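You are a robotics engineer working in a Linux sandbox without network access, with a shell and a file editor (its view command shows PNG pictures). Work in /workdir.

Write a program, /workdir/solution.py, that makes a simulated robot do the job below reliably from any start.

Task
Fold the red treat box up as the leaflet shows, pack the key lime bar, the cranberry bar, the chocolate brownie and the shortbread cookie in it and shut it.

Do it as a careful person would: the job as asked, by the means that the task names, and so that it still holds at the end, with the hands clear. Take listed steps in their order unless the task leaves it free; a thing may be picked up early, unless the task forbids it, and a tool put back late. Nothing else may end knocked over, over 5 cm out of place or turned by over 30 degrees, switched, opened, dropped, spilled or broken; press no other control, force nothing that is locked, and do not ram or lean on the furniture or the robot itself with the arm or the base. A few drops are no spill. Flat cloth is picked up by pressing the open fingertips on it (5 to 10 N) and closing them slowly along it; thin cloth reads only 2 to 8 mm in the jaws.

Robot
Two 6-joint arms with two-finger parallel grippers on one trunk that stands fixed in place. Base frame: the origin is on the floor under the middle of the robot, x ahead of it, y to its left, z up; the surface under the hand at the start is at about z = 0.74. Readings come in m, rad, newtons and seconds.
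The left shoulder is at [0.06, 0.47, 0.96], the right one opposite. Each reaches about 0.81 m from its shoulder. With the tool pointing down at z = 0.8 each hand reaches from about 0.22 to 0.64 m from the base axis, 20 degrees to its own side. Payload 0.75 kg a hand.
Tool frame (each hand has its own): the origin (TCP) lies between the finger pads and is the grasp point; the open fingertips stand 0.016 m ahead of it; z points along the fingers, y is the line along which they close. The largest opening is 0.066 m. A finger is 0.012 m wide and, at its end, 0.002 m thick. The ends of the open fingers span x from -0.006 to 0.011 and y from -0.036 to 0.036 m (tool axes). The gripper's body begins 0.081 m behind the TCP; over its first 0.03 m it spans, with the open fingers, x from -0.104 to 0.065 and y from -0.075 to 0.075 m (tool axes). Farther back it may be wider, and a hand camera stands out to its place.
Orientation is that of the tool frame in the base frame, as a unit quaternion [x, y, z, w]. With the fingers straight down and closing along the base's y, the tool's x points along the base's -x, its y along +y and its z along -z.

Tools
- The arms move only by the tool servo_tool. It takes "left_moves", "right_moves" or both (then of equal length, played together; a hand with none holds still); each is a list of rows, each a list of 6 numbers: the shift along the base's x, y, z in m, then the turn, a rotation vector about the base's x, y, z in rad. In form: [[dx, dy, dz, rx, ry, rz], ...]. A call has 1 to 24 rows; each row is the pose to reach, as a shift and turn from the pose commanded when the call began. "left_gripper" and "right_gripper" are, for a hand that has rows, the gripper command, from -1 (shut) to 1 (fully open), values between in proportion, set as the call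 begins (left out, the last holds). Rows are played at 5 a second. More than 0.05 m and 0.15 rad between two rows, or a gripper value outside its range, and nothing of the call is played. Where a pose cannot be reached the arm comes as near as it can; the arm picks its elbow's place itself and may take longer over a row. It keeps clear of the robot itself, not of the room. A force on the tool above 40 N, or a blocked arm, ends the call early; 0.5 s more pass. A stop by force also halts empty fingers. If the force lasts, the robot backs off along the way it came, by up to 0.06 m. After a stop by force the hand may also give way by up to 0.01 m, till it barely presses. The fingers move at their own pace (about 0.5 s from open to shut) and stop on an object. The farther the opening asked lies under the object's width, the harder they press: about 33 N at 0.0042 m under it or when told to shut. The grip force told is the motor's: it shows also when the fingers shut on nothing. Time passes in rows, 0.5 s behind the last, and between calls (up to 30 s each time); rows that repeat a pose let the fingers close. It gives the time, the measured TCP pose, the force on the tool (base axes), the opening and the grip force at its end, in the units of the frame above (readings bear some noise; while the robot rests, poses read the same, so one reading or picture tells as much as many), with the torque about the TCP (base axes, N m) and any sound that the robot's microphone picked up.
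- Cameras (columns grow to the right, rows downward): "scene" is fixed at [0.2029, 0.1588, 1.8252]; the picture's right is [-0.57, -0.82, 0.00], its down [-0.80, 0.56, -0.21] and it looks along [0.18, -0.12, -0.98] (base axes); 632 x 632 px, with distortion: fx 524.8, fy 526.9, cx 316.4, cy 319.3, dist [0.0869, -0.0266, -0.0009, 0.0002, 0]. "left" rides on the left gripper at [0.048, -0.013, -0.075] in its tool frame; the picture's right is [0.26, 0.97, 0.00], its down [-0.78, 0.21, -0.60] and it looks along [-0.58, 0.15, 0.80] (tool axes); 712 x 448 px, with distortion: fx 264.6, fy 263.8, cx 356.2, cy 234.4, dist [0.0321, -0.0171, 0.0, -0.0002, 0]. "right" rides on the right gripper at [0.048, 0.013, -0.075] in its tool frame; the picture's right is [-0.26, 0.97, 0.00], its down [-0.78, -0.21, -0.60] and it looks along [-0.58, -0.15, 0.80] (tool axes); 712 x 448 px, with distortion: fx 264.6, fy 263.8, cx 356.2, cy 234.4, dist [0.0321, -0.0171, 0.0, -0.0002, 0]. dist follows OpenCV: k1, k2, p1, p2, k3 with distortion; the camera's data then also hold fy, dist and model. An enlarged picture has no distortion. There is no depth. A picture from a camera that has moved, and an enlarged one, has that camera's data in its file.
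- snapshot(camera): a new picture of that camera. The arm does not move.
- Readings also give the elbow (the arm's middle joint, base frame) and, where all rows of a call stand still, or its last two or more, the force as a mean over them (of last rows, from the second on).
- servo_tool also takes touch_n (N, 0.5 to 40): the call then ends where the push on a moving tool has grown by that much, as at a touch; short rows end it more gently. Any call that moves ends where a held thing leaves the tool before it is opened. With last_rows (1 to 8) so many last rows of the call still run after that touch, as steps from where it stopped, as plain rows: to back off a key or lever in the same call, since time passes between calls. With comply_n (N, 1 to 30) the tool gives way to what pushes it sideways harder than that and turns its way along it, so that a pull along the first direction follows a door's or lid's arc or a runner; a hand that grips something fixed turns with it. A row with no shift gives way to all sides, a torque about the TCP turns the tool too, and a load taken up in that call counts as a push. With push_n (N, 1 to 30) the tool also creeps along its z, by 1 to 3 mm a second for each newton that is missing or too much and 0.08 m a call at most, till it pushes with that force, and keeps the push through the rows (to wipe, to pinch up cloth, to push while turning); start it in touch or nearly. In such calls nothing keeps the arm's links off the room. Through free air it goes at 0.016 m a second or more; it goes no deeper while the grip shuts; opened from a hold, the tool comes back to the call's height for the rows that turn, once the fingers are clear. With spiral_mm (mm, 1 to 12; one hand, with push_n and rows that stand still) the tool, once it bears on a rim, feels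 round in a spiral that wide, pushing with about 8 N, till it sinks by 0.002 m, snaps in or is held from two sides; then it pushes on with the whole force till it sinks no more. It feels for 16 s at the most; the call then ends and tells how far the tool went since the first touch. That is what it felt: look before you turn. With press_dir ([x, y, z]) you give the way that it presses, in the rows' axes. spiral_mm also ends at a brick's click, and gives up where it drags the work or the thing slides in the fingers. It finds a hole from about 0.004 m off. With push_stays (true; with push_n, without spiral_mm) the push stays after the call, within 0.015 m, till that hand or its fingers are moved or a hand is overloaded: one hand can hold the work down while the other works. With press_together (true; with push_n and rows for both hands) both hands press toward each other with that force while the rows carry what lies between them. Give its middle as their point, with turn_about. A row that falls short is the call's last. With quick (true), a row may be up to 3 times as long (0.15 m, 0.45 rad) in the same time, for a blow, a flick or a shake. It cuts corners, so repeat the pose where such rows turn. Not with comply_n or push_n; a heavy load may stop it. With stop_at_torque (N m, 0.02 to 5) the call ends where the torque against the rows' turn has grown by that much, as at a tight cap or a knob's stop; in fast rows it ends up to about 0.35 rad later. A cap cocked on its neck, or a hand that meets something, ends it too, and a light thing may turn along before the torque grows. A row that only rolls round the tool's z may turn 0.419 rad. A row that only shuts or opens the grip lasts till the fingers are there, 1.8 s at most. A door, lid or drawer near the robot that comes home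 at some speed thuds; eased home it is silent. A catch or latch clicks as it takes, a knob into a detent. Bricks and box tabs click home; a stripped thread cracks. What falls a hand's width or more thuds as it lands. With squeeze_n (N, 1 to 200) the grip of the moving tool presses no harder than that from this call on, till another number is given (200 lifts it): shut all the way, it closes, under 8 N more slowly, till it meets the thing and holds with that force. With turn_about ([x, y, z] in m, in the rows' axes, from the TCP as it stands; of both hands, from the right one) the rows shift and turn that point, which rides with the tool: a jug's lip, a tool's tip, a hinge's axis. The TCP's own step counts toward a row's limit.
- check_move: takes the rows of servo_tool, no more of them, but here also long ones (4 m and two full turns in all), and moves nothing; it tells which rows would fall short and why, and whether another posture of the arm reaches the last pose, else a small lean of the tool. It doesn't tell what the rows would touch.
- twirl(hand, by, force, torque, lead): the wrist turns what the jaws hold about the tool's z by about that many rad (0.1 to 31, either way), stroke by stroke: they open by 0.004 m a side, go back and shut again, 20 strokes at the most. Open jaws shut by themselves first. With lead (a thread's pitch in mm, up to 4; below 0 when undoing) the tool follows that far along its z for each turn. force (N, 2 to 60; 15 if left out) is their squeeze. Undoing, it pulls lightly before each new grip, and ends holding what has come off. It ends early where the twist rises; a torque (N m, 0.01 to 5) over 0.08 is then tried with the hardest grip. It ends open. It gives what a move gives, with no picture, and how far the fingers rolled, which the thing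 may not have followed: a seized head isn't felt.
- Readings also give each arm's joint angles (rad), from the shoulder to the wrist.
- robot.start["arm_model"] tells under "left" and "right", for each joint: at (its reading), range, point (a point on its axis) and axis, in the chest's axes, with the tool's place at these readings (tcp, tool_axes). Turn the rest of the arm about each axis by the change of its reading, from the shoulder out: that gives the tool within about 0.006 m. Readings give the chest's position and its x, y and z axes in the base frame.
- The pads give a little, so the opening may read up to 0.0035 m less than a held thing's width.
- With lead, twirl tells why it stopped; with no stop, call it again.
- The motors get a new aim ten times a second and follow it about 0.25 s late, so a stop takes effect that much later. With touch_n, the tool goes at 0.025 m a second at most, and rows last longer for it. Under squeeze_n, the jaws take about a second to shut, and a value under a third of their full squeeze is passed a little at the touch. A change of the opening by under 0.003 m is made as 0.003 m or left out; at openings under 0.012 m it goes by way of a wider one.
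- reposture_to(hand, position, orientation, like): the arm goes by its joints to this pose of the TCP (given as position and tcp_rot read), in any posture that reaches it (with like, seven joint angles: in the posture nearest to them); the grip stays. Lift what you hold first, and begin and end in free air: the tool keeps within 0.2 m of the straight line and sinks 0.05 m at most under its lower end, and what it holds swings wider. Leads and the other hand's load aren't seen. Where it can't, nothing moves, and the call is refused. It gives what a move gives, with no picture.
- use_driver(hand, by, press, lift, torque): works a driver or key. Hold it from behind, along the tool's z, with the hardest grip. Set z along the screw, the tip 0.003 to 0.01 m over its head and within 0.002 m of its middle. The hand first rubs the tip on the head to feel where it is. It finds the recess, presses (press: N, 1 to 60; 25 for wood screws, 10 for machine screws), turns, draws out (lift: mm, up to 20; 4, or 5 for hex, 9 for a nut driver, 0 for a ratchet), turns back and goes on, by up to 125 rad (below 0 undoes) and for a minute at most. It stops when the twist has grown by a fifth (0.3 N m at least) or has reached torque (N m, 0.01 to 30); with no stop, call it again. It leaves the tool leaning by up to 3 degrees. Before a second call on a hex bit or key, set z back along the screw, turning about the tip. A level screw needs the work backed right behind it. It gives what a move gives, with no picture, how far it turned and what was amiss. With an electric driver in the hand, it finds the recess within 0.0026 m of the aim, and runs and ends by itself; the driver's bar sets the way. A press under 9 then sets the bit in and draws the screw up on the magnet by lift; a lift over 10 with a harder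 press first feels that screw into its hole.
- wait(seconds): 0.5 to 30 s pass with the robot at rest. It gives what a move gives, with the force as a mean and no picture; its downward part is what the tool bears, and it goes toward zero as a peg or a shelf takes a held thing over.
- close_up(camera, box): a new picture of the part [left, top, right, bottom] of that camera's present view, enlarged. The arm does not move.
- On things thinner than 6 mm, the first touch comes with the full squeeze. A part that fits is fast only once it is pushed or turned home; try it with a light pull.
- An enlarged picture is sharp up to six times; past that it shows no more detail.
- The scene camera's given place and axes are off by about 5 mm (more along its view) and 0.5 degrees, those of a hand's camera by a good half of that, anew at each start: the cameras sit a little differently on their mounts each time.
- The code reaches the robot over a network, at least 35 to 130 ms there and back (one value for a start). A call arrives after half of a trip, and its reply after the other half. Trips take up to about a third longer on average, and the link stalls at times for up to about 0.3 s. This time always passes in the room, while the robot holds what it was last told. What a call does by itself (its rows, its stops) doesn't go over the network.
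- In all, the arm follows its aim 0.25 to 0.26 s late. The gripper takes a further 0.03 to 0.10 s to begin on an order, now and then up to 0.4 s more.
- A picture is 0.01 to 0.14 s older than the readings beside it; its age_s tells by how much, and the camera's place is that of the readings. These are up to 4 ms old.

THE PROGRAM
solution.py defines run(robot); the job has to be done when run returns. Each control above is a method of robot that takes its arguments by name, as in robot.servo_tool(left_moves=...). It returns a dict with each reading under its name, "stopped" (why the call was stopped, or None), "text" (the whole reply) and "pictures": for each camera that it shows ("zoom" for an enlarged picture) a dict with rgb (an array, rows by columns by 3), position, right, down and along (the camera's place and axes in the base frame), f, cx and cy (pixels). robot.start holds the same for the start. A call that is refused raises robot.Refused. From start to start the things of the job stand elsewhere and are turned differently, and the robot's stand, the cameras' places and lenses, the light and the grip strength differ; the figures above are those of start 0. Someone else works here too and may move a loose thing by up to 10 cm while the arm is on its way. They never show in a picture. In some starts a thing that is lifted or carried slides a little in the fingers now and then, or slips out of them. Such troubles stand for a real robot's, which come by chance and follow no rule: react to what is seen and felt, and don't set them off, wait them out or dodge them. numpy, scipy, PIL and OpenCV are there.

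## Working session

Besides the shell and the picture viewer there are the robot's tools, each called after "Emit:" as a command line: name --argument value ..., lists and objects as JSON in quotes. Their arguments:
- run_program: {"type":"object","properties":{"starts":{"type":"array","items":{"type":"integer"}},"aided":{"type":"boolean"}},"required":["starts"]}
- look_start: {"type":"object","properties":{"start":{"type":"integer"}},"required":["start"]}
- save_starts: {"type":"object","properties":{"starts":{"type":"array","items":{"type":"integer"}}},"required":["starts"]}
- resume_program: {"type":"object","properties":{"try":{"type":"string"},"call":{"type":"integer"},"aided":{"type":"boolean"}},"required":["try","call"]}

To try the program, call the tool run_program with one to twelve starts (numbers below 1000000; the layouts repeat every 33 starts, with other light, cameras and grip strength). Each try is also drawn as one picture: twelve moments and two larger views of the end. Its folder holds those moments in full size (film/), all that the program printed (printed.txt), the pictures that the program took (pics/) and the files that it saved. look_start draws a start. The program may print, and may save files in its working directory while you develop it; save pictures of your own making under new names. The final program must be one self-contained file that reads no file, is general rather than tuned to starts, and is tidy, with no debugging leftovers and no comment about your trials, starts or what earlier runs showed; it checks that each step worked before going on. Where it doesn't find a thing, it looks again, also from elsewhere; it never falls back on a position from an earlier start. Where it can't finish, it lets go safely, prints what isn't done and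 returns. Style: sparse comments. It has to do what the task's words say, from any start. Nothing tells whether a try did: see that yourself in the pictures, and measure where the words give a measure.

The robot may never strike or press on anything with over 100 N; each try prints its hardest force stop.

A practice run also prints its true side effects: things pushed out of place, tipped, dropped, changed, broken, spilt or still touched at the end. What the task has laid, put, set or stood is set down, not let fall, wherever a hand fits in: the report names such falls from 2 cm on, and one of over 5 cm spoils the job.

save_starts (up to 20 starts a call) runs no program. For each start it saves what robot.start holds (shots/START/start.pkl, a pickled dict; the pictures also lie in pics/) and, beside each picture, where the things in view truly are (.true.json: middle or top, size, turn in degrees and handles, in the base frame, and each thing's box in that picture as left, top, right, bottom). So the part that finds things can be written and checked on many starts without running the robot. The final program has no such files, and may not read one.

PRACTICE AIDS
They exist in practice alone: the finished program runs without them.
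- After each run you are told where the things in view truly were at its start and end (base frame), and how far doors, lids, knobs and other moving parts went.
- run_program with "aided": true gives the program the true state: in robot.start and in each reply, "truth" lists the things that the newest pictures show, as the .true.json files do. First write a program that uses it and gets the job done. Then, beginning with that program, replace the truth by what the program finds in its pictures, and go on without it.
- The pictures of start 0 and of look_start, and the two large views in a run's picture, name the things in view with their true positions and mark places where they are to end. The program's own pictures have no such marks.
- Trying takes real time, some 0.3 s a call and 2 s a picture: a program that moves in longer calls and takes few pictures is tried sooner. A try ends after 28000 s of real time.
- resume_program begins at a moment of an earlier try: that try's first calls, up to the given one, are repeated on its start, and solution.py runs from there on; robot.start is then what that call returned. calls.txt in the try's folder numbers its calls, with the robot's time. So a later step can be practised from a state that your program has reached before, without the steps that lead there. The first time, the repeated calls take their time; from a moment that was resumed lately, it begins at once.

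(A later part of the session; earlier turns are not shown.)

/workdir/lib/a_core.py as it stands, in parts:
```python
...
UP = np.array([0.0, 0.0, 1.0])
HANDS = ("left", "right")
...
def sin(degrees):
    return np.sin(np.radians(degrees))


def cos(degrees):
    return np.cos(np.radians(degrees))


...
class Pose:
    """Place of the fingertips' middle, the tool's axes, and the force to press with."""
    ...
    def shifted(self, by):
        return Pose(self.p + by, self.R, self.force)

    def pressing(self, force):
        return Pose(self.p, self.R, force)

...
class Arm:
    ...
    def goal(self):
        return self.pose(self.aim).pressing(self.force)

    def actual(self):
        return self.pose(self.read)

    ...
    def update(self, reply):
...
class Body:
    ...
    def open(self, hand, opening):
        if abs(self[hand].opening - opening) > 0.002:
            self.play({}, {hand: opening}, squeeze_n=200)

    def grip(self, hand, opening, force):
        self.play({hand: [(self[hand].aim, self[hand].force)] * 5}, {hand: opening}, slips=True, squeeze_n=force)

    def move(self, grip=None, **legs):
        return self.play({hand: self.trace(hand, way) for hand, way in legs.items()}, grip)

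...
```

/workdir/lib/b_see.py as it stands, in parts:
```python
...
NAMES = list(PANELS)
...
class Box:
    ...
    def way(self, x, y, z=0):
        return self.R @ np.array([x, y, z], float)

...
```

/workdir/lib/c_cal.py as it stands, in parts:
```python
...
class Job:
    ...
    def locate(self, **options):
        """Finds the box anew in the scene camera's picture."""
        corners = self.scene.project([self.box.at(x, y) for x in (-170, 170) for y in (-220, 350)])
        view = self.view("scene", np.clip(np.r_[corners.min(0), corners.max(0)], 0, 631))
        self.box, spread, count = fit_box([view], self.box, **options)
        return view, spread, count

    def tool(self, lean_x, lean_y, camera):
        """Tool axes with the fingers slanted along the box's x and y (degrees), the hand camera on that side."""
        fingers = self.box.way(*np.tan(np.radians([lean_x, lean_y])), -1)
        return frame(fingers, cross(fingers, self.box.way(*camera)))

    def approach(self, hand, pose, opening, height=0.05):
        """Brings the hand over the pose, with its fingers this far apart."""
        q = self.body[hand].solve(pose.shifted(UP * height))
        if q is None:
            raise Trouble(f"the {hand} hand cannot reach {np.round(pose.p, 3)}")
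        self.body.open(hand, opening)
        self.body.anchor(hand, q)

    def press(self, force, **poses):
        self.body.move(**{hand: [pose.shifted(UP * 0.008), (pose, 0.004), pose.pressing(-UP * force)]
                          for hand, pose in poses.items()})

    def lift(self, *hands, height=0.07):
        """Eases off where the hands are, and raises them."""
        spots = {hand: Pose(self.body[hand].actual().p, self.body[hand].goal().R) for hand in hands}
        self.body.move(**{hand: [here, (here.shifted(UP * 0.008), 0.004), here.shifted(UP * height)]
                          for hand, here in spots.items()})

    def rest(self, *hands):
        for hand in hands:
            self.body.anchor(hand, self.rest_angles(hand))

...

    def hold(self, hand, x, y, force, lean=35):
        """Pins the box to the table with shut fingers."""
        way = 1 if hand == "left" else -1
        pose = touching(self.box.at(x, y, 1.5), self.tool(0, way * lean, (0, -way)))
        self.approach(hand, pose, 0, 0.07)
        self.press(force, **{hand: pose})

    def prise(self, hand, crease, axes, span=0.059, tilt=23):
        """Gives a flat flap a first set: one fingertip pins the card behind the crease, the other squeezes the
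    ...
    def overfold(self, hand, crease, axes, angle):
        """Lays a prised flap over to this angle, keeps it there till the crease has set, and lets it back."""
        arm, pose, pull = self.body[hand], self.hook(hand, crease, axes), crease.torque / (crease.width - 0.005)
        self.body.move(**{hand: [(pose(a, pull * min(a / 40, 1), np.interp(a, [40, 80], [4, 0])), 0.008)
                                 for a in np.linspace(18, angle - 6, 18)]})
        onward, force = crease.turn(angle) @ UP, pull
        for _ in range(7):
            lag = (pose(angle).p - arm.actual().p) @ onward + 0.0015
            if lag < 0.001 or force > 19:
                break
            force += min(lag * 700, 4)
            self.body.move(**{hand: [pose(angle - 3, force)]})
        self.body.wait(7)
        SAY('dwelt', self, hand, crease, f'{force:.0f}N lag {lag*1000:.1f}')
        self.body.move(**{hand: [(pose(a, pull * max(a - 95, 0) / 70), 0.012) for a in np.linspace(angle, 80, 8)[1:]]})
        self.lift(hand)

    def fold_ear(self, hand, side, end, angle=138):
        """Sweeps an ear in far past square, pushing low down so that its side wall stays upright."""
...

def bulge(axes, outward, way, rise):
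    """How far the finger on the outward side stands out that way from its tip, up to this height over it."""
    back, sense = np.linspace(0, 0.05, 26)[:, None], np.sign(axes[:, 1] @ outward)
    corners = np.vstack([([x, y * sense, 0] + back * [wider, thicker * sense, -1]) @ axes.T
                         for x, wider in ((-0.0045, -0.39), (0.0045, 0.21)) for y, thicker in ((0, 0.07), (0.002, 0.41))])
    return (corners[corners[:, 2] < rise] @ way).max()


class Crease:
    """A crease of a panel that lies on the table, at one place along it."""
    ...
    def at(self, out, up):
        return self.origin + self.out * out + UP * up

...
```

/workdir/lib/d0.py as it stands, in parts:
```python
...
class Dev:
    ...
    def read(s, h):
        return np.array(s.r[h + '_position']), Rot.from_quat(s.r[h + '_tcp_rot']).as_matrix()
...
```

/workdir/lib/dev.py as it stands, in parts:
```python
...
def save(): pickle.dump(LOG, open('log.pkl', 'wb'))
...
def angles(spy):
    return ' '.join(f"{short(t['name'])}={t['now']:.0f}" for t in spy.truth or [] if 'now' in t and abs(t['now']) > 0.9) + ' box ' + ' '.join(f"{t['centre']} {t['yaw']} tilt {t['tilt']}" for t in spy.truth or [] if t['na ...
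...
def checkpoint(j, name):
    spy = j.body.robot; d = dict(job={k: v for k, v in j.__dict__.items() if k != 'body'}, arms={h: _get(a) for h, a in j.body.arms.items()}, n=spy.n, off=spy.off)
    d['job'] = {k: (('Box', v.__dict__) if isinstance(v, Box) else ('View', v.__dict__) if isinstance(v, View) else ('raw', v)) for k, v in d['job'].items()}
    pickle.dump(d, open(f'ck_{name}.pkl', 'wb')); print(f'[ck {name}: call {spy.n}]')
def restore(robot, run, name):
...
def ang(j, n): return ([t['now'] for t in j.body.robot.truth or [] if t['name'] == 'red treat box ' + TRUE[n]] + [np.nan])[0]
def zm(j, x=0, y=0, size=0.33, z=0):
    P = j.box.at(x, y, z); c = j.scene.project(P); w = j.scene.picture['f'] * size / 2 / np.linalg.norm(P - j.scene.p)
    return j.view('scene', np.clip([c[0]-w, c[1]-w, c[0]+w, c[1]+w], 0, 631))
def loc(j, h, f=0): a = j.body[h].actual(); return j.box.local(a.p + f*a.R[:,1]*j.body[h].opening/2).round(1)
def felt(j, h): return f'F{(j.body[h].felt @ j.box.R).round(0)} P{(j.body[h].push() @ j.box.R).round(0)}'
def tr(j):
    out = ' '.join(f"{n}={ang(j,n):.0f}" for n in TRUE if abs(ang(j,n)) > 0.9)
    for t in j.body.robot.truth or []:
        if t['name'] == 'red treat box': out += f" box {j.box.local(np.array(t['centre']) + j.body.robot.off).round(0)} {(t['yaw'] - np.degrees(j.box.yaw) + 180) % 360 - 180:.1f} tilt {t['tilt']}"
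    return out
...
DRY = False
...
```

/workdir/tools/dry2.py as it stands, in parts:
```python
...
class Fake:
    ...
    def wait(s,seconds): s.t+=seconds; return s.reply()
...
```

Emit:
resume_program --try "runs/040_start18" --call 187 --aided true

```text
start 18: the program ran to its end; ended at 534 s after 69 calls; force stops 0; side effects: none; picture: runs/042_start18/film.png
truly, at the start (base frame, m): red treat box middle [0.424, 0.149, 0.741], turned -175.0 degrees; key lime bar middle [0.431, 0.468, 0.749], turned -144.0 degrees; red treat box inside top [0.424, 0.148, 0.743], turned -175.0 degrees; cranberry bar middle [0.326, 0.401, 0.749], turned -169.0 degrees; chocolate brownie middle [0.588, 0.349, 0.749], turned 123.0 degrees; shortbread cookie middle [0.48, -0.237, 0.749], turned 94.0 degrees; red treat box right back ear middle [0.323, 0.035, 0.741], turned to 0.0 degrees (shut 90.0, open 0.0); red treat box right lid wing middle [0.342, -0.068, 0.741], turned to 0.0 degrees (shut 90.0, open 0.0); red treat box inner wall middle [0.41, 0.309, 0.741], turned to 0.0 degrees (shut 90.0, open 0.0); red treat box wall top middle [0.412, 0.282, 0.741], turned to -0.0 degrees (shut 90.0, open 0.0); red treat box right side middle [0.314, 0.14, 0.741], turned to 0.0 degrees (shut 90.0, open 0.0); red treat box front wall middle [0.415, 0.255, 0.741], turned to -0.0 degrees (shut 90.0, open 0.0); red treat box back wall middle [0.433, 0.044, 0.741], turned to -0.0 degrees (shut 90.0, open 0.0); red treat box lid middle [0.442, -0.056, 0.741], turned to 0.0 degrees (shut 90.0, open 0.0); red treat box left front ear middle [0.525, 0.266, 0.741], turned to -0.0 degrees (shut 90.0, open 0.0); red treat box right front ear middle [0.304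, 0.247, 0.741], turned to -0.0 degrees (shut 90.0, open 0.0)
truly, at the end (base frame, m): red treat box middle [0.42, 0.128, 0.742], turned -179.0 degrees; key lime bar middle [0.431, 0.468, 0.749], turned -144.0 degrees; red treat box inside top [0.42, 0.126, 0.743], turned -179.0 degrees; cranberry bar middle [0.326, 0.401, 0.749], turned -169.0 degrees; chocolate brownie middle [0.588, 0.349, 0.749], turned 123.0 degrees; shortbread cookie middle [0.48, -0.237, 0.749], turned 94.0 degrees; red treat box wall top middle [0.419, 0.207, 0.79], turned to 81.4 degrees (shut 90.0, open 0.0); red treat box front wall middle [0.419, 0.21, 0.766], turned to 89.5 degrees (shut 90.0, open 0.0); red treat box inner wall middle [0.419, 0.203, 0.767], turned to 97.7 degrees (shut 90.0, open 0.0); red treat box lid flap middle [0.425, -0.155, 0.761], turned to 88.3 degrees (shut 90.0, open 0.0); red treat box right side middle [0.334, 0.127, 0.766], turned to 89.9 degrees (shut 90.0, open 0.0); red treat box left side middle [0.507, 0.13, 0.766], turned to 90.0 degrees (shut 90.0, open 0.0); red treat box right lid wing middle [0.341, -0.083, 0.76], turned to 89.4 degrees (shut 90.0, open 0.0); flashlight battery middle [0.546, 0.68, 0.889], turned -90.0 degrees; red treat box right back ear middle [0.362, 0.044, 0.765], turned to 80.4 degrees (shut 90.0, open 0.0); red treat box lid middle [0.424, -0.078, 0.741], turned to 0.0 degrees (shut 90.0, open 0.0)
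truly, parts that move: red treat box right back ear turns from 90 (shut) to 0 (open) degrees: 0 at the start, 0 to 80.6 on the way, 80.4 at the end; red treat box right lid wing turns from 90 (shut) to 0 (open) degrees: 0 at the start, 0 to 151.2 on the way, 89.4 at the end; red treat box inner wall turns from 90 (shut) to 0 (open) degrees: 0 at the start, 0 to 97.8 on the way, 97.7 at the end; red treat box wall top turns from 90 (shut) to 0 (open) degrees: -0 at the start, -0 to 81.4 on the way, 81.4 at the end; red treat box right side turns from 90 (shut) to 0 (open) degrees: 0 at the start, 0 to 90 on the way, 89.9 at the end; red treat box front wall turns from 90 (shut) to 0 (open) degrees: -0 at the start, -0 to 89.5 on the way, 89.5 at the end; red treat box back wall turns from 90 (shut) to 0 (open) degrees: -0 at the start, -0.2 to 0.3 on the way, -0 at the end; red treat box lid turns from 90 (shut) to 0 (open) degrees: 0 at the start, -0.4 to 0.2 on the way, 0 at the end
SEEN [] 240 | true near side=90 far side=90 far front ear=90 front=90 top=81 inner=98 box [ 0. -1.  0.] 0.4 tilt 0
prise t395 w40.8 [-100.9  235.4   18.7] e [ 9.  1. -5.] F [-3. -2. 15.] 7.2 0.0572
SEEN [] 267 | true near side=90 far side=90 far front ear=90 front=90 top=81 inner=98 box [1. 0. 1.] 0.6 tilt 0
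prise t417 w51.0 [118.9 235.6  24.4] e [-1.  1. -1.] F [ 6.  2. 21.] 40.4 0.0548
SEEN [] 303 | true near side=90 far side=90 far front ear=90 front=90 top=81 inner=98 near wing=15 box [ 0. -1.  1.] 0.2 tilt 0
hooked t434 w65.9 [-120.1  239.9    1.8] e [-2. -0.  1.] F [-20.  -8.  -5.] 10.8
dwelt t447 w65.9 [-52.8 241.5  18.6] e [ 4.  2. -2.] F [-7. -2.  1.] 147.4 9N lag 0.2
hooked t456 w65.9 [122.3 238.4   1.6] e [ 4. -2. -0.] F [10.  4.  5.] 15.2
dwelt t468 w65.9 [ 56.9 240.3  17.6] e [ 0.  0. -4.] F [4. 1. 5.] 151.2 8N lag 0.5
SEEN [] 231 | true near side=90 far side=90 far front ear=90 front=90 top=81 inner=98 near wing=89 box [ 1. -1.  1.] 0.3 tilt 0
[ck wings: call 231]
prise t496 w50.0 [  3.7 314.3  22.9] e [-0. -0. -2.] F [ 1.  6. 21.] 39.8 0.054
SEEN [] 262 | true near side=90 far side=90 far front ear=90 near back ear=80 front=90 top=81 inner=98 flap=16 near wing=89 box [1. 1. 1.] 0.5 tilt 0
hooked t512 w65.9 [  0.8 316.   -1. ] e [ 1. -1. -0.] F [7. 6. 4.] 15.9
dwelt t524 w65.6 [  0.3 255.9  14.7] e [ 0. -2. -3.] F [2. 4. 5.] 149.6 9N lag -0.1
SEEN [] 186 | true near side=90 far side=90 far front ear=90 near back ear=80 front=90 top=81 inner=98 flap=88 near wing=89 box [ 1. -0.  1.] 0.5 tilt 0
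[ck flap: call 256]
```

```bash
cd /workdir
python3 - <<'EOF'
s=open('lib/c_cal.py').read()
b=s.index('\ndef bulge(')
new='''    def behind_lid(self, back, lid, out, push=0, forward=0, lean=52):
        """The pose of the right fingertips on the lid's outside, this far (mm) from its crease."""
        both = back + lid
        spot = self.box.at(0, 81.5 + 48 * cos(back) + out * cos(both) + 2 * sin(both),
                           1.5 + 48 * sin(back) + out * sin(both) - 2 * cos(both))
        into, axes = self.box.way(0, -sin(both), cos(both)), self.tool(0, -lean, (0, 1))
        return Pose(spot - into * 0.0045 * abs(axes[:, 0] @ into), axes, into * push + self.box.way(0, -forward))

    def lift_lid(self):
        """Takes the lid by a wing and lifts it, so that the back wall's crease sets."""
        def pose(degrees, pull=0):
            spot = self.box.at(82, 81.5 + 135 * cos(degrees) - 22 * sin(degrees), 135 * sin(degrees) + 22 * cos(degrees))
            return Pose(spot, self.tool(-5, np.interp(degrees, [0, 60], [-18, -2]), (0, -1)),
                        self.box.way(0, -sin(degrees), cos(degrees)) * pull)

        self.approach("right", pose(0), 0.03, 0.06)
        self.body.move(right=[(pose(0), 0.012)])
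        self.body.grip("right", 0, 10)
        SHOW2(self, 'gripped')
        self.body.move(right=[(pose(a, 2), 0.012) for a in np.linspace(5, 58, 11)])
        self.body.wait(3)
        SHOW2(self, 'lifted')
        self.body.move(right=[(pose(a), 0.015) for a in np.linspace(52, 32, 5)])
        self.body.open("right", 0.03)
        self.lift("right", height=0.09)
        SHOW2(self, 'let go')

    def raise_back(self):
        start = self.behind_lid(18, 0, 135)
        self.approach("right", start.shifted(self.box.way(0, 0.05)), 0, 0.06)
        self.body.move(right=[start.shifted(self.box.way(0, 0.05)), start,
                              *[(self.behind_lid(a, 5, np.interp(a, [60, 90], [135, 100]), 1.5), 0.018) for a in np.linspace(25, 93, 12)]])
        self.body.wait(5)
        SHOW2(self, 'raised')
        self.body.move(right=[(self.behind_lid(a, 0, np.interp(a, [60, 90], [135, 100])), 0.025) for a in np.linspace(85, 40, 6)])
        SHOW2(self, 'back')

    def shut_lid(self):
        guide = Pose(self.box.at(0, -71, 52), self.tool(0, 45, (1, 0)))
        self.approach("left", guide, 0, 0.05)
        self.press(10, left=guide)
        SHOW2(self, 'guide', 'left')
        self.body.move(right=[(self.behind_lid(a, 5, np.interp(a, [60, 90], [135, 100]), 1.5), 0.018) for a in np.linspace(45, 92, 8)])
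        for part in ((20, 35, 50), (60, 68), (74,), (78,), (82,), (86,)):
            self.body.move(right=[(self.behind_lid(92, a, 100, 3 + 3 * (a > 70), 2), 0.012) for a in part])
            SHOW2(self, f'lid {part[-1]}')
        self.body.move(left=[guide.shifted(self.box.way(0, -0.012, 0.012)), guide.shifted(self.box.way(0, -0.04, 0.06))])
        self.body.move(right=[(self.behind_lid(91, 91, 100, 10, 2), 0.005)])
        self.body.wait(5)
        SHOW2(self, 'home')
        self.lift("right")

'''
s=s[:b]+new+s[b:]
open('lib/c_cal.py','w').write(s)
open('lib/dev.py','a').write('''
def SHOW2(j, tag, hand='right'):
    if DRY: return
    zm(j, 0, 90, 0.36, 40); a = j.body[hand]
    print(tag, f'w{a.opening*1000:.1f}', loc(j,hand), 'e', ((a.actual().p-a.goal().p)@j.box.R*1000).round(0), 'F', (a.felt@j.box.R).round(0), *[ang(j, n) for n in ('back','lid','flap','near wing','far wing')], tr(j).split('box')[-1], *[e[-40:] for e in EXTRA]); EXTRA.clear()
FOLDED = {n: 90 for n in NAMES if 'side' in n or 'ear' in n or n in ('front', 'top', 'inner')}
''')
EOF
cat > exp/e27.py <<'EOF'
def run(robot):
    j = restore(robot, '042_start18', 'flap'); b = j.body
    try:
        j.hold('left', 0, -5, 18, 15); j.lift_lid(); checkpoint(j, 'lifted'); j.raise_back(); j.lift('left', height=0.09); checkpoint(j, 'back')
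        j.shut_lid(); j.rest(*HANDS); SHOW2(j, 'free'); b.wait(20); SHOW2(j, 'later')
    finally: save()
EOF
./mk exp/e27.py; for p in "0.42,0.128,181" "0.415,0.05,180"; do python3 tools/dry2.py $p "G['SHOW2']=lambda *a:0; j.box.angles.update(FOLDED|{'flap':90,'near wing':90,'far wing':90}); j.hold('left', 0, -5, 18, 15); j.lift_lid()" "j.box.angles['back']=28; j.raise_back(); j.lift('left', height=0.09)" "j.box.angles.update(back=90,lid=90); j.shut_lid()"; done
```

```text
G['SHOW2']=lambda *a:0; j.box.angles.update(FOLDED 26s table=73 box=22 leaflet=150 lim=25 reach=73 platform=58 hands=59 q4=27 -dq=-6
j.box.angles['back']=28; j.raise_back(); j.lift('l 20s table=59 box=22 leaflet=148 lim=30 reach=89 platform=143 hands=1[raise_back:878] q4=40 -dq=-6
j.box.angles.update(back=90,lid=90); j.shut_lid() 24s table=59 box=10[shut_lid:895] leaflet=131 lim=5[shut_lid:895] reach=27 platform=145 hands=48 q4=38 -dq=-4
G['SHOW2']=lambda *a:0; j.box.angles.update(FOLDED 26s table=73 box=22 leaflet=154 lim=23 reach=94 platform=48 hands=59 q4=21 -dq=-7
j.box.angles['back']=28; j.raise_back(); j.lift('l 20s table=59 box=22 leaflet=154 lim=23 reach=92 platform=139 hands=1[raise_back:878] q4=42 -dq=-6
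j.box.angles.update(back=90,lid=90); j.shut_lid() 24s table=59 box=10[shut_lid:895] leaflet=133 lim=19 reach=91 platform=139 hands=48 q4=35 -dq=-6
```

```bash
cd /workdir; python3 - <<'EOF'
s=open('lib/c_cal.py').read()
s=s.replace("def hold(self, hand, x, y, force, lean=35):","def hold(self, hand, x, y, force, lean=35, camera=None):").replace("self.tool(0, way * lean, (0, -way)))","self.tool(0, way * lean, camera or (0, -way)))")
open('lib/c_cal.py','w').write(s)
EOF
sed -i "s/j.hold('left', 0, -5, 18, 15)/j.hold('left', 0, -10, 18, 15, (1, 0))/" exp/e27.py; ./mk exp/e27.py; for p in "0.42,0.128,181"; do python3 tools/dry2.py $p "G['SHOW2']=lambda *a:0; j.box.angles.update(FOLDED|{'flap':90,'near wing':90,'far wing':90}); j.hold('left', 0, -10, 18, 15, (1,0)); j.lift_lid()" "j.box.angles['back']=28; j.raise_back(); j.lift('left', height=0.09)" ; done
```

```text
G['SHOW2']=lambda *a:0; j.box.angles.update(FOLDED 26s table=66 box=21 leaflet=122 lim=25 reach=73 platform=58 hands=107 q4=27 -dq=-6
j.box.angles['back']=28; j.raise_back(); j.lift('l 20s table=59 box=21 leaflet=122 lim=30 reach=89 platform=150 hands=39 q4=39 -dq=-6
```

Emit:
resume_program --try "runs/042_start18" --call 256 --aided true

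```text
start 18: the program ran to its end; ended at 634 s after 49 calls; force stops 0; side effects: none; picture: runs/043_start18/film.png
truly, at the start (base frame, m): red treat box middle [0.424, 0.149, 0.741], turned -175.0 degrees; key lime bar middle [0.431, 0.468, 0.749], turned -144.0 degrees; red treat box inside top [0.424, 0.148, 0.743], turned -175.0 degrees; cranberry bar middle [0.326, 0.401, 0.749], turned -169.0 degrees; chocolate brownie middle [0.588, 0.349, 0.749], turned 123.0 degrees; shortbread cookie middle [0.48, -0.237, 0.749], turned 94.0 degrees; red treat box right back ear middle [0.323, 0.035, 0.741], turned to 0.0 degrees (shut 90.0, open 0.0); red treat box right lid wing middle [0.342, -0.068, 0.741], turned to 0.0 degrees (shut 90.0, open 0.0); red treat box inner wall middle [0.41, 0.309, 0.741], turned to 0.0 degrees (shut 90.0, open 0.0); red treat box wall top middle [0.412, 0.282, 0.741], turned to -0.0 degrees (shut 90.0, open 0.0); red treat box right side middle [0.314, 0.14, 0.741], turned to 0.0 degrees (shut 90.0, open 0.0); red treat box front wall middle [0.415, 0.255, 0.741], turned to -0.0 degrees (shut 90.0, open 0.0); red treat box back wall middle [0.433, 0.044, 0.741], turned to -0.0 degrees (shut 90.0, open 0.0); red treat box lid middle [0.442, -0.056, 0.741], turned to 0.0 degrees (shut 90.0, open 0.0); red treat box left front ear middle [0.525, 0.266, 0.741], turned to -0.0 degrees (shut 90.0, open 0.0); red treat box right front ear middle [0.304, 0.247, 0.741], turned to -0.0 degrees (shut 90.0, open 0.0)
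truly, at the end (base frame, m): red treat box middle [0.424, 0.142, 0.741], turned -177.0 degrees; key lime bar middle [0.431, 0.468, 0.749], turned -144.0 degrees; red treat box inside top [0.424, 0.141, 0.743], turned -177.0 degrees; cranberry bar middle [0.326, 0.401, 0.749], turned -169.0 degrees; chocolate brownie middle [0.588, 0.349, 0.749], turned 123.0 degrees; shortbread cookie middle [0.48, -0.237, 0.749], turned 94.0 degrees; red treat box wall top middle [0.42, 0.221, 0.789], turned to 90.6 degrees (shut 90.0, open 0.0); red treat box front wall middle [0.419, 0.224, 0.766], turned to 89.4 degrees (shut 90.0, open 0.0); red treat box inner wall middle [0.42, 0.217, 0.766], turned to 88.5 degrees (shut 90.0, open 0.0); red treat box lid flap middle [0.427, 0.095, 0.92], turned to 88.6 degrees (shut 90.0, open 0.0); red treat box right side middle [0.338, 0.137, 0.766], turned to 89.5 degrees (shut 90.0, open 0.0); red treat box right lid wing middle [0.346, 0.067, 0.85], turned to 87.8 degrees (shut 90.0, open 0.0); red treat box lid middle [0.429, 0.054, 0.852], turned to 55.9 degrees (shut 90.0, open 0.0); red treat box left side middle [0.511, 0.147, 0.766], turned to 89.5 degrees (shut 90.0, open 0.0); red treat box left lid wing middle [0.511, 0.077, 0.85], turned to 87.0 degrees (shut 90.0, open 0.0); flashlight battery middle [0.546, 0.68, 0.889], turned -90.0 degrees
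truly, parts that move: red treat box right back ear turns from 90 (shut) to 0 (open) degrees: 0 at the start, 0 to 89.9 on the way, 89 at the end; red treat box right lid wing turns from 90 (shut) to 0 (open) degrees: 0 at the start, 0 to 151.2 on the way, 87.8 at the end; red treat box inner wall turns from 90 (shut) to 0 (open) degrees: 0 at the start, 0 to 97.8 on the way, 88.5 at the end; red treat box wall top turns from 90 (shut) to 0 (open) degrees: -0 at the start, -0 to 90.6 on the way, 90.6 at the end; red treat box right side turns from 90 (shut) to 0 (open) degrees: 0 at the start, 0 to 90 on the way, 89.5 at the end; red treat box front wall turns from 90 (shut) to 0 (open) degrees: -0 at the start, -0 to 89.6 on the way, 89.4 at the end; red treat box back wall turns from 90 (shut) to 0 (open) degrees: -0 at the start, -0.2 to 90.6 on the way, 81.9 at the end; red treat box lid turns from 90 (shut) to 0 (open) degrees: 0 at the start, -9.7 to 92.2 on the way, 55.9 at the end
gripped w2.4 [ 84.6 217.5  18.9] e [ 3.  1. -3.] F [-2. -1.  4.] nan -0.2 88.3 84.5 nan  [ 1. -0.  0.] 0.5 tilt 0
lifted w2.7 [ 82.  140.4 124.5] e [ 0.  6. -2.] F [ 9. 18.  2.] 60.6 -9.7 88.1 87.8 nan  [ 1. -0.  0.] 0.5 tilt 0
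let go w29.7 [ 82.5 184.8 179. ] e [-1.  0. -0.] F [-0.  1. -4.] 23.5 nan nan 85.8 nan  [ 1. -0.  0.] 0.5 tilt 0
[ck lifted: call 270]
raised w0.0 [ -0.5  66.7 148.3] e [-0. -3. -1.] F [6. 7. 1.] 90.5 8.9 88.0 nan 86.8  [ 1. -0.  0.] 0.5 tilt 0
back w0.0 [  1.1 225.6 114.1] e [ 1. -0. -0.] F [-1. -1.  4.] 41.7 0.3 88.0 nan nan  [ 1. -0.  0.] 0.5 tilt 0
[ck back: call 279]
guide w0.0 [  1.5 -72.4  49.7] e [ 2. -1. -2.] F [ 0.  1. 11.] nan 0.2 88.0 85.8 86.8  [ 1. -0.  0.] 0.5 tilt 0
lid 50 w0.0 [  2.3   0.6 110.9] e [ 2. -2. -3.] F [ 8. 12.  4.] 90.5 51.7 88.0 86.3 86.8  [ 1. -1.  1.] 0.5 tilt 0
lid 68 w0.0 [  1.8 -13.7  86.3] e [ 2. -1. -2.] F [11. 17.  6.] 90.5 68.9 88.2 86.9 87.0  [ 1. -1.  1.] 0.5 tilt 0
lid 74 w0.0 [ -0.5 -16.5  85.2] e [-1. -0.  7.] F [11. 18. 15.] 90.6 69.1 88.7 87.0 87.0  [-2. -4.  0.] 1.5 tilt 0
lid 78 w0.0 [ -2.8 -19.5  85.1] e [-3. -2. 13.] F [10. 19. 16.] 90.6 69.3 89.4 87.2 87.2  [-4. -7.  0.] 2.5 tilt 0
lid 82 w0.0 [  0.9 -19.3  59.1] e [ 1. -0. -6.] F [2. 4. 5.] 88.9 88.6 94.5 87.7 87.6  [-5. -7.  0.] 2.5 tilt 0
lid 86 w0.0 [  4.9 -21.   49.2] e [ 5. -1. -9.] F [ 9. 10.  7.] 90.5 92.0 88.3 87.8 87.8  [-5. -7.  0.] 2.5 tilt 0
home w0.0 [  4.5 -23.   49.1] e [ 4. -3. -3.] F [ 4.  4. 11.] 90.3 92.2 88.1 87.8 87.8  [-3. -8.  0.] 3.5 tilt 0
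free w0.0 [ 95.6 509.  241. ] e [0. 0. 1.] F [-7. -2.  2.] nan 55.9 88.6 87.8 87.0  [ -3. -14.   0.] 2.5 tilt 0
later w0.0 [ 97.2 511.  240.5] e [2. 2. 1.] F [-3. -1. -0.] nan 55.9 88.6 87.8 87.0  [ -3. -14.   0.] 2.5 tilt 0
```

```bash
cd /workdir
python3 - <<'EOF'
s=open('lib/c_cal.py').read()
s=s.replace("for a in np.linspace(angle, 80, 8)[1:]]})\n        self.lift(hand)\n\n    def fold_ear","for a in np.linspace(angle, angle / 2, 8)[1:]]})\n        self.lift(hand)\n\n    def fold_ear")
a=s.index('    def shut_lid('); b=s.index('\ndef bulge(')
new='''    def on_flap(self, gape, flap, push=0, close=0):
        """The pose of the left fingertips on the flap, with the lid this far from shut; push is toward the hinge."""
        slope, along, shut = flap - gape, self.box.way(0, cos(gape), -sin(gape)), self.box.way(0, -sin(gape), -cos(gape))
        spot = self.box.at(0, 81.5 - 153.2 * cos(gape) - 19 * cos(slope) - 2 * sin(slope),
                           49.5 + 153.2 * sin(gape) - 19 * sin(slope) + 2 * cos(slope))
        return Pose(spot, self.tool(0, 45, (1, 0)), along * push + shut * close)

    def swing_lid(self):
        """Brings the lid forward, while the other hand pins the front wall."""
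        pin = Pose(self.box.at(0, -73, 52), self.tool(0, 45, (1, 0)))
        self.approach("left", pin, 0, 0.05)
        self.press(14, left=pin)
        self.body.move(right=[*[(self.behind_lid(a, 5, np.interp(a, [60, 90], [135, 100]), 1.5), 0.018)
                                for a in np.linspace(45, 91, 8)],
                              *[(self.behind_lid(91, a, 100, 2.5, 1), 0.014) for a in (18, 30, 42, 54)]])
        SHOW2(self, 'swung')
        self.body.move(left=[pin, pin.shifted(self.box.way(0, -0.04, 0.035))])

    def tuck_flap(self):
        """One hand backs the box while the other bends the flap in and lowers it behind the front wall."""
        left, right = self.body["left"], self.body["right"]
        first = self.on_flap(37, 65)
        self.body.move(left=[first.shifted(self.box.way(0, -0.045, 0.025)), first.shifted(self.box.way(0, -0.006, 0.012)),
                             (first, 0.005), (self.on_flap(33, 70, 1, 1.2), 0.005)])
        SHOW2(self, 'over', 'left')
        stop = Pose(self.box.at(0, 87.5, 41), right.goal().R)
        self.body.move(right=[self.behind_lid(88, 35, 100), stop.shifted(self.box.way(0, 0.02, 0.05)),
                              stop.shifted(self.box.way(0, 0.012)), (stop, 0.004)])
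        SHOW2(self, 'stop')
        stop = stop.shifted(self.box.way(0, -0.002))

        def squeeze(steps):
            self.body.move(left=[(self.on_flap(gape, flap, push, 0.8), 0.1) for gape, flap, push in steps],
                           right=[(stop.pressing(self.box.way(0, -push * cos(gape))), 0.1) for gape, _, push in steps])

        squeeze([(32 - i, 72 + 4 * i, 2 + 0.75 * i) for i in range(9)])
        push = 8
        for _ in range(5):
            SHOW2(self, 'bent', 'left')
            span = np.linalg.norm(left.actual().p - right.actual().p - self.box.way(0, -0.0045, 0.0085))
            print('span', span, loc(self, 'right'))
            if span < 0.1515:
                break
            push += min((span - 0.15) * 500, 2)
            squeeze([(24, 104, push)])
        squeeze([(gape, 104, push) for gape in np.linspace(22, 10, 7)])
        SHOW2(self, 'in', 'left')
        squeeze([(10, 98, push / 2), (10, 88, 0), (10, 60, 0)])
        SHOW2(self, 'eased', 'left')
        home = Pose(self.box.at(0, -55, 50), left.goal().R)
        self.body.move(left=[home.shifted(self.box.way(0, -0.035, 0.045)), home.shifted(UP * 0.035),
                             (home.pressing(-UP * 8), 0.005)])
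        self.body.wait(5)
        SHOW2(self, 'home', 'left')
        self.body.move(right=[stop.shifted(self.box.way(0, 0.02, 0.01))])
        self.lift(*HANDS)

'''
s=s[:a]+new+s[b:]
open('lib/c_cal.py','w').write(s)
EOF
cat > exp/e28.py <<'EOF'
def wings(j, look):
    for n, lean in (('far wing', -17), ('near wing', -8)):
        j.prise('right', Crease(j.box, n, 235), j.tool(0, lean, (0, 1)), 0.057, 24); j.box.angles[n] = 12; look()
    j.hold('left', 0, 152, 22, 38)
    for n, lean in (('far wing', (15, -30)), ('near wing', (-15, -42))):
        j.overfold('right', Crease(j.box, n, 240), j.tool(*lean, (0, 1)), 160); j.box.angles[n] = 92
    j.lift('left'); j.rest(*HANDS); look()
def flap(j, look):
    j.prise('right', Crease(j.box, 'flap', 0), j.tool(0, 0, (1, 0)), 0.057, 24); j.box.angles['flap'] = 12; look()
    j.hold('left', 0, 145, 22, 40)
    j.overfold('right', Crease(j.box, 'flap', 0), j.tool(0, -25, (1, 0)), 116); j.box.angles['flap'] = 65
    j.lift('left'); j.rest(*HANDS); look()
def run(robot):
    j = restore(robot, '040_start18', 'rolled'); b = j.body; j.box.angles.update(FOLDED | {'near back ear': 80, 'far back ear': 80})
    def look(*names): j.locate(creases=names)
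    try:
        look(); wings(j, look); checkpoint(j, 'wings'); flap(j, look); checkpoint(j, 'flap')
        j.hold('left', 0, -10, 18, 15, (1, 0)); j.lift_lid(); j.raise_back(); j.lift('left', height=0.09); checkpoint(j, 'back')
        j.swing_lid(); checkpoint(j, 'swung'); j.tuck_flap(); j.rest(*HANDS); SHOW2(j, 'free'); b.wait(20); SHOW2(j, 'later')
    finally: save()
EOF
./mk exp/e28.py; for p in "0.42,0.128,181"; do python3 tools/dry2.py $p "G['SHOW2']=lambda *a:0; j.box.angles.update(FOLDED|{'flap':65,'near wing':90,'far wing':90,'back':90,'lid':54}); j.approach('right',j.behind_lid(40,0,135),0); j.swing_lid()" "j.tuck_flap()" ; done
```

```text
G['SHOW2']=lambda *a:0; j.box.angles.update(FOLDED 17s table=60 box=35 leaflet=131 lim=15 reach=43 platform=158 hands=87 q4=40 -dq=-4
span 0.1512497623755037 [ 0.  85.5 41. ]
j.tuck_flap() 21s table=48 box=21 leaflet=129 q4=37 lim=19 reach=53 platform=146 -dq=-8 hands=60
```

```bash
cd /workdir; ls; wc -l lib/*.py exp/e28.py; cat exp/e28.py
```

```text
exp
lib
mk
pics
runs
shots
solution.py
start0
tools
view
  306 lib/a_core.py
  259 lib/b_see.py
  399 lib/c_cal.py
   44 lib/d0.py
   97 lib/dev.py
   24 lib/k0.py
   20 exp/e28.py
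 1149 total
def wings(j, look):
    for n, lean in (('far wing', -17), ('near wing', -8)):
        j.prise('right', Crease(j.box, n, 235), j.tool(0, lean, (0, 1)), 0.057, 24); j.box.angles[n] = 12; look()
    j.hold('left', 0, 152, 22, 38)
    for n, lean in (('far wing', (15, -30)), ('near wing', (-15, -42))):
        j.overfold('right', Crease(j.box, n, 240), j.tool(*lean, (0, 1)), 160); j.box.angles[n] = 92
    j.lift('left'); j.rest(*HANDS); look()
def flap(j, look):
    j.prise('right', Crease(j.box, 'flap', 0), j.tool(0, 0, (1, 0)), 0.057, 24); j.box.angles['flap'] = 12; look()
    j.hold('left', 0, 145, 22, 40)
    j.overfold('right', Crease(j.box, 'flap', 0), j.tool(0, -25, (1, 0)), 116); j.box.angles['flap'] = 65
    j.lift('left'); j.rest(*HANDS); look()
def run(robot):
    j = restore(robot, '040_start18', 'rolled'); b = j.body; j.box.angles.update(FOLDED | {'near back ear': 80, 'far back ear': 80})
    def look(*names): j.locate(creases=names)
    try:
        look(); wings(j, look); checkpoint(j, 'wings'); flap(j, look); checkpoint(j, 'flap')
        j.hold('left', 0, -10, 18, 15, (1, 0)); j.lift_lid(); j.raise_back(); j.lift('left', height=0.09); checkpoint(j, 'back')
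        j.swing_lid(); checkpoint(j, 'swung'); j.tuck_flap(); j.rest(*HANDS); SHOW2(j, 'free'); b.wait(20); SHOW2(j, 'later')
    finally: save()
```

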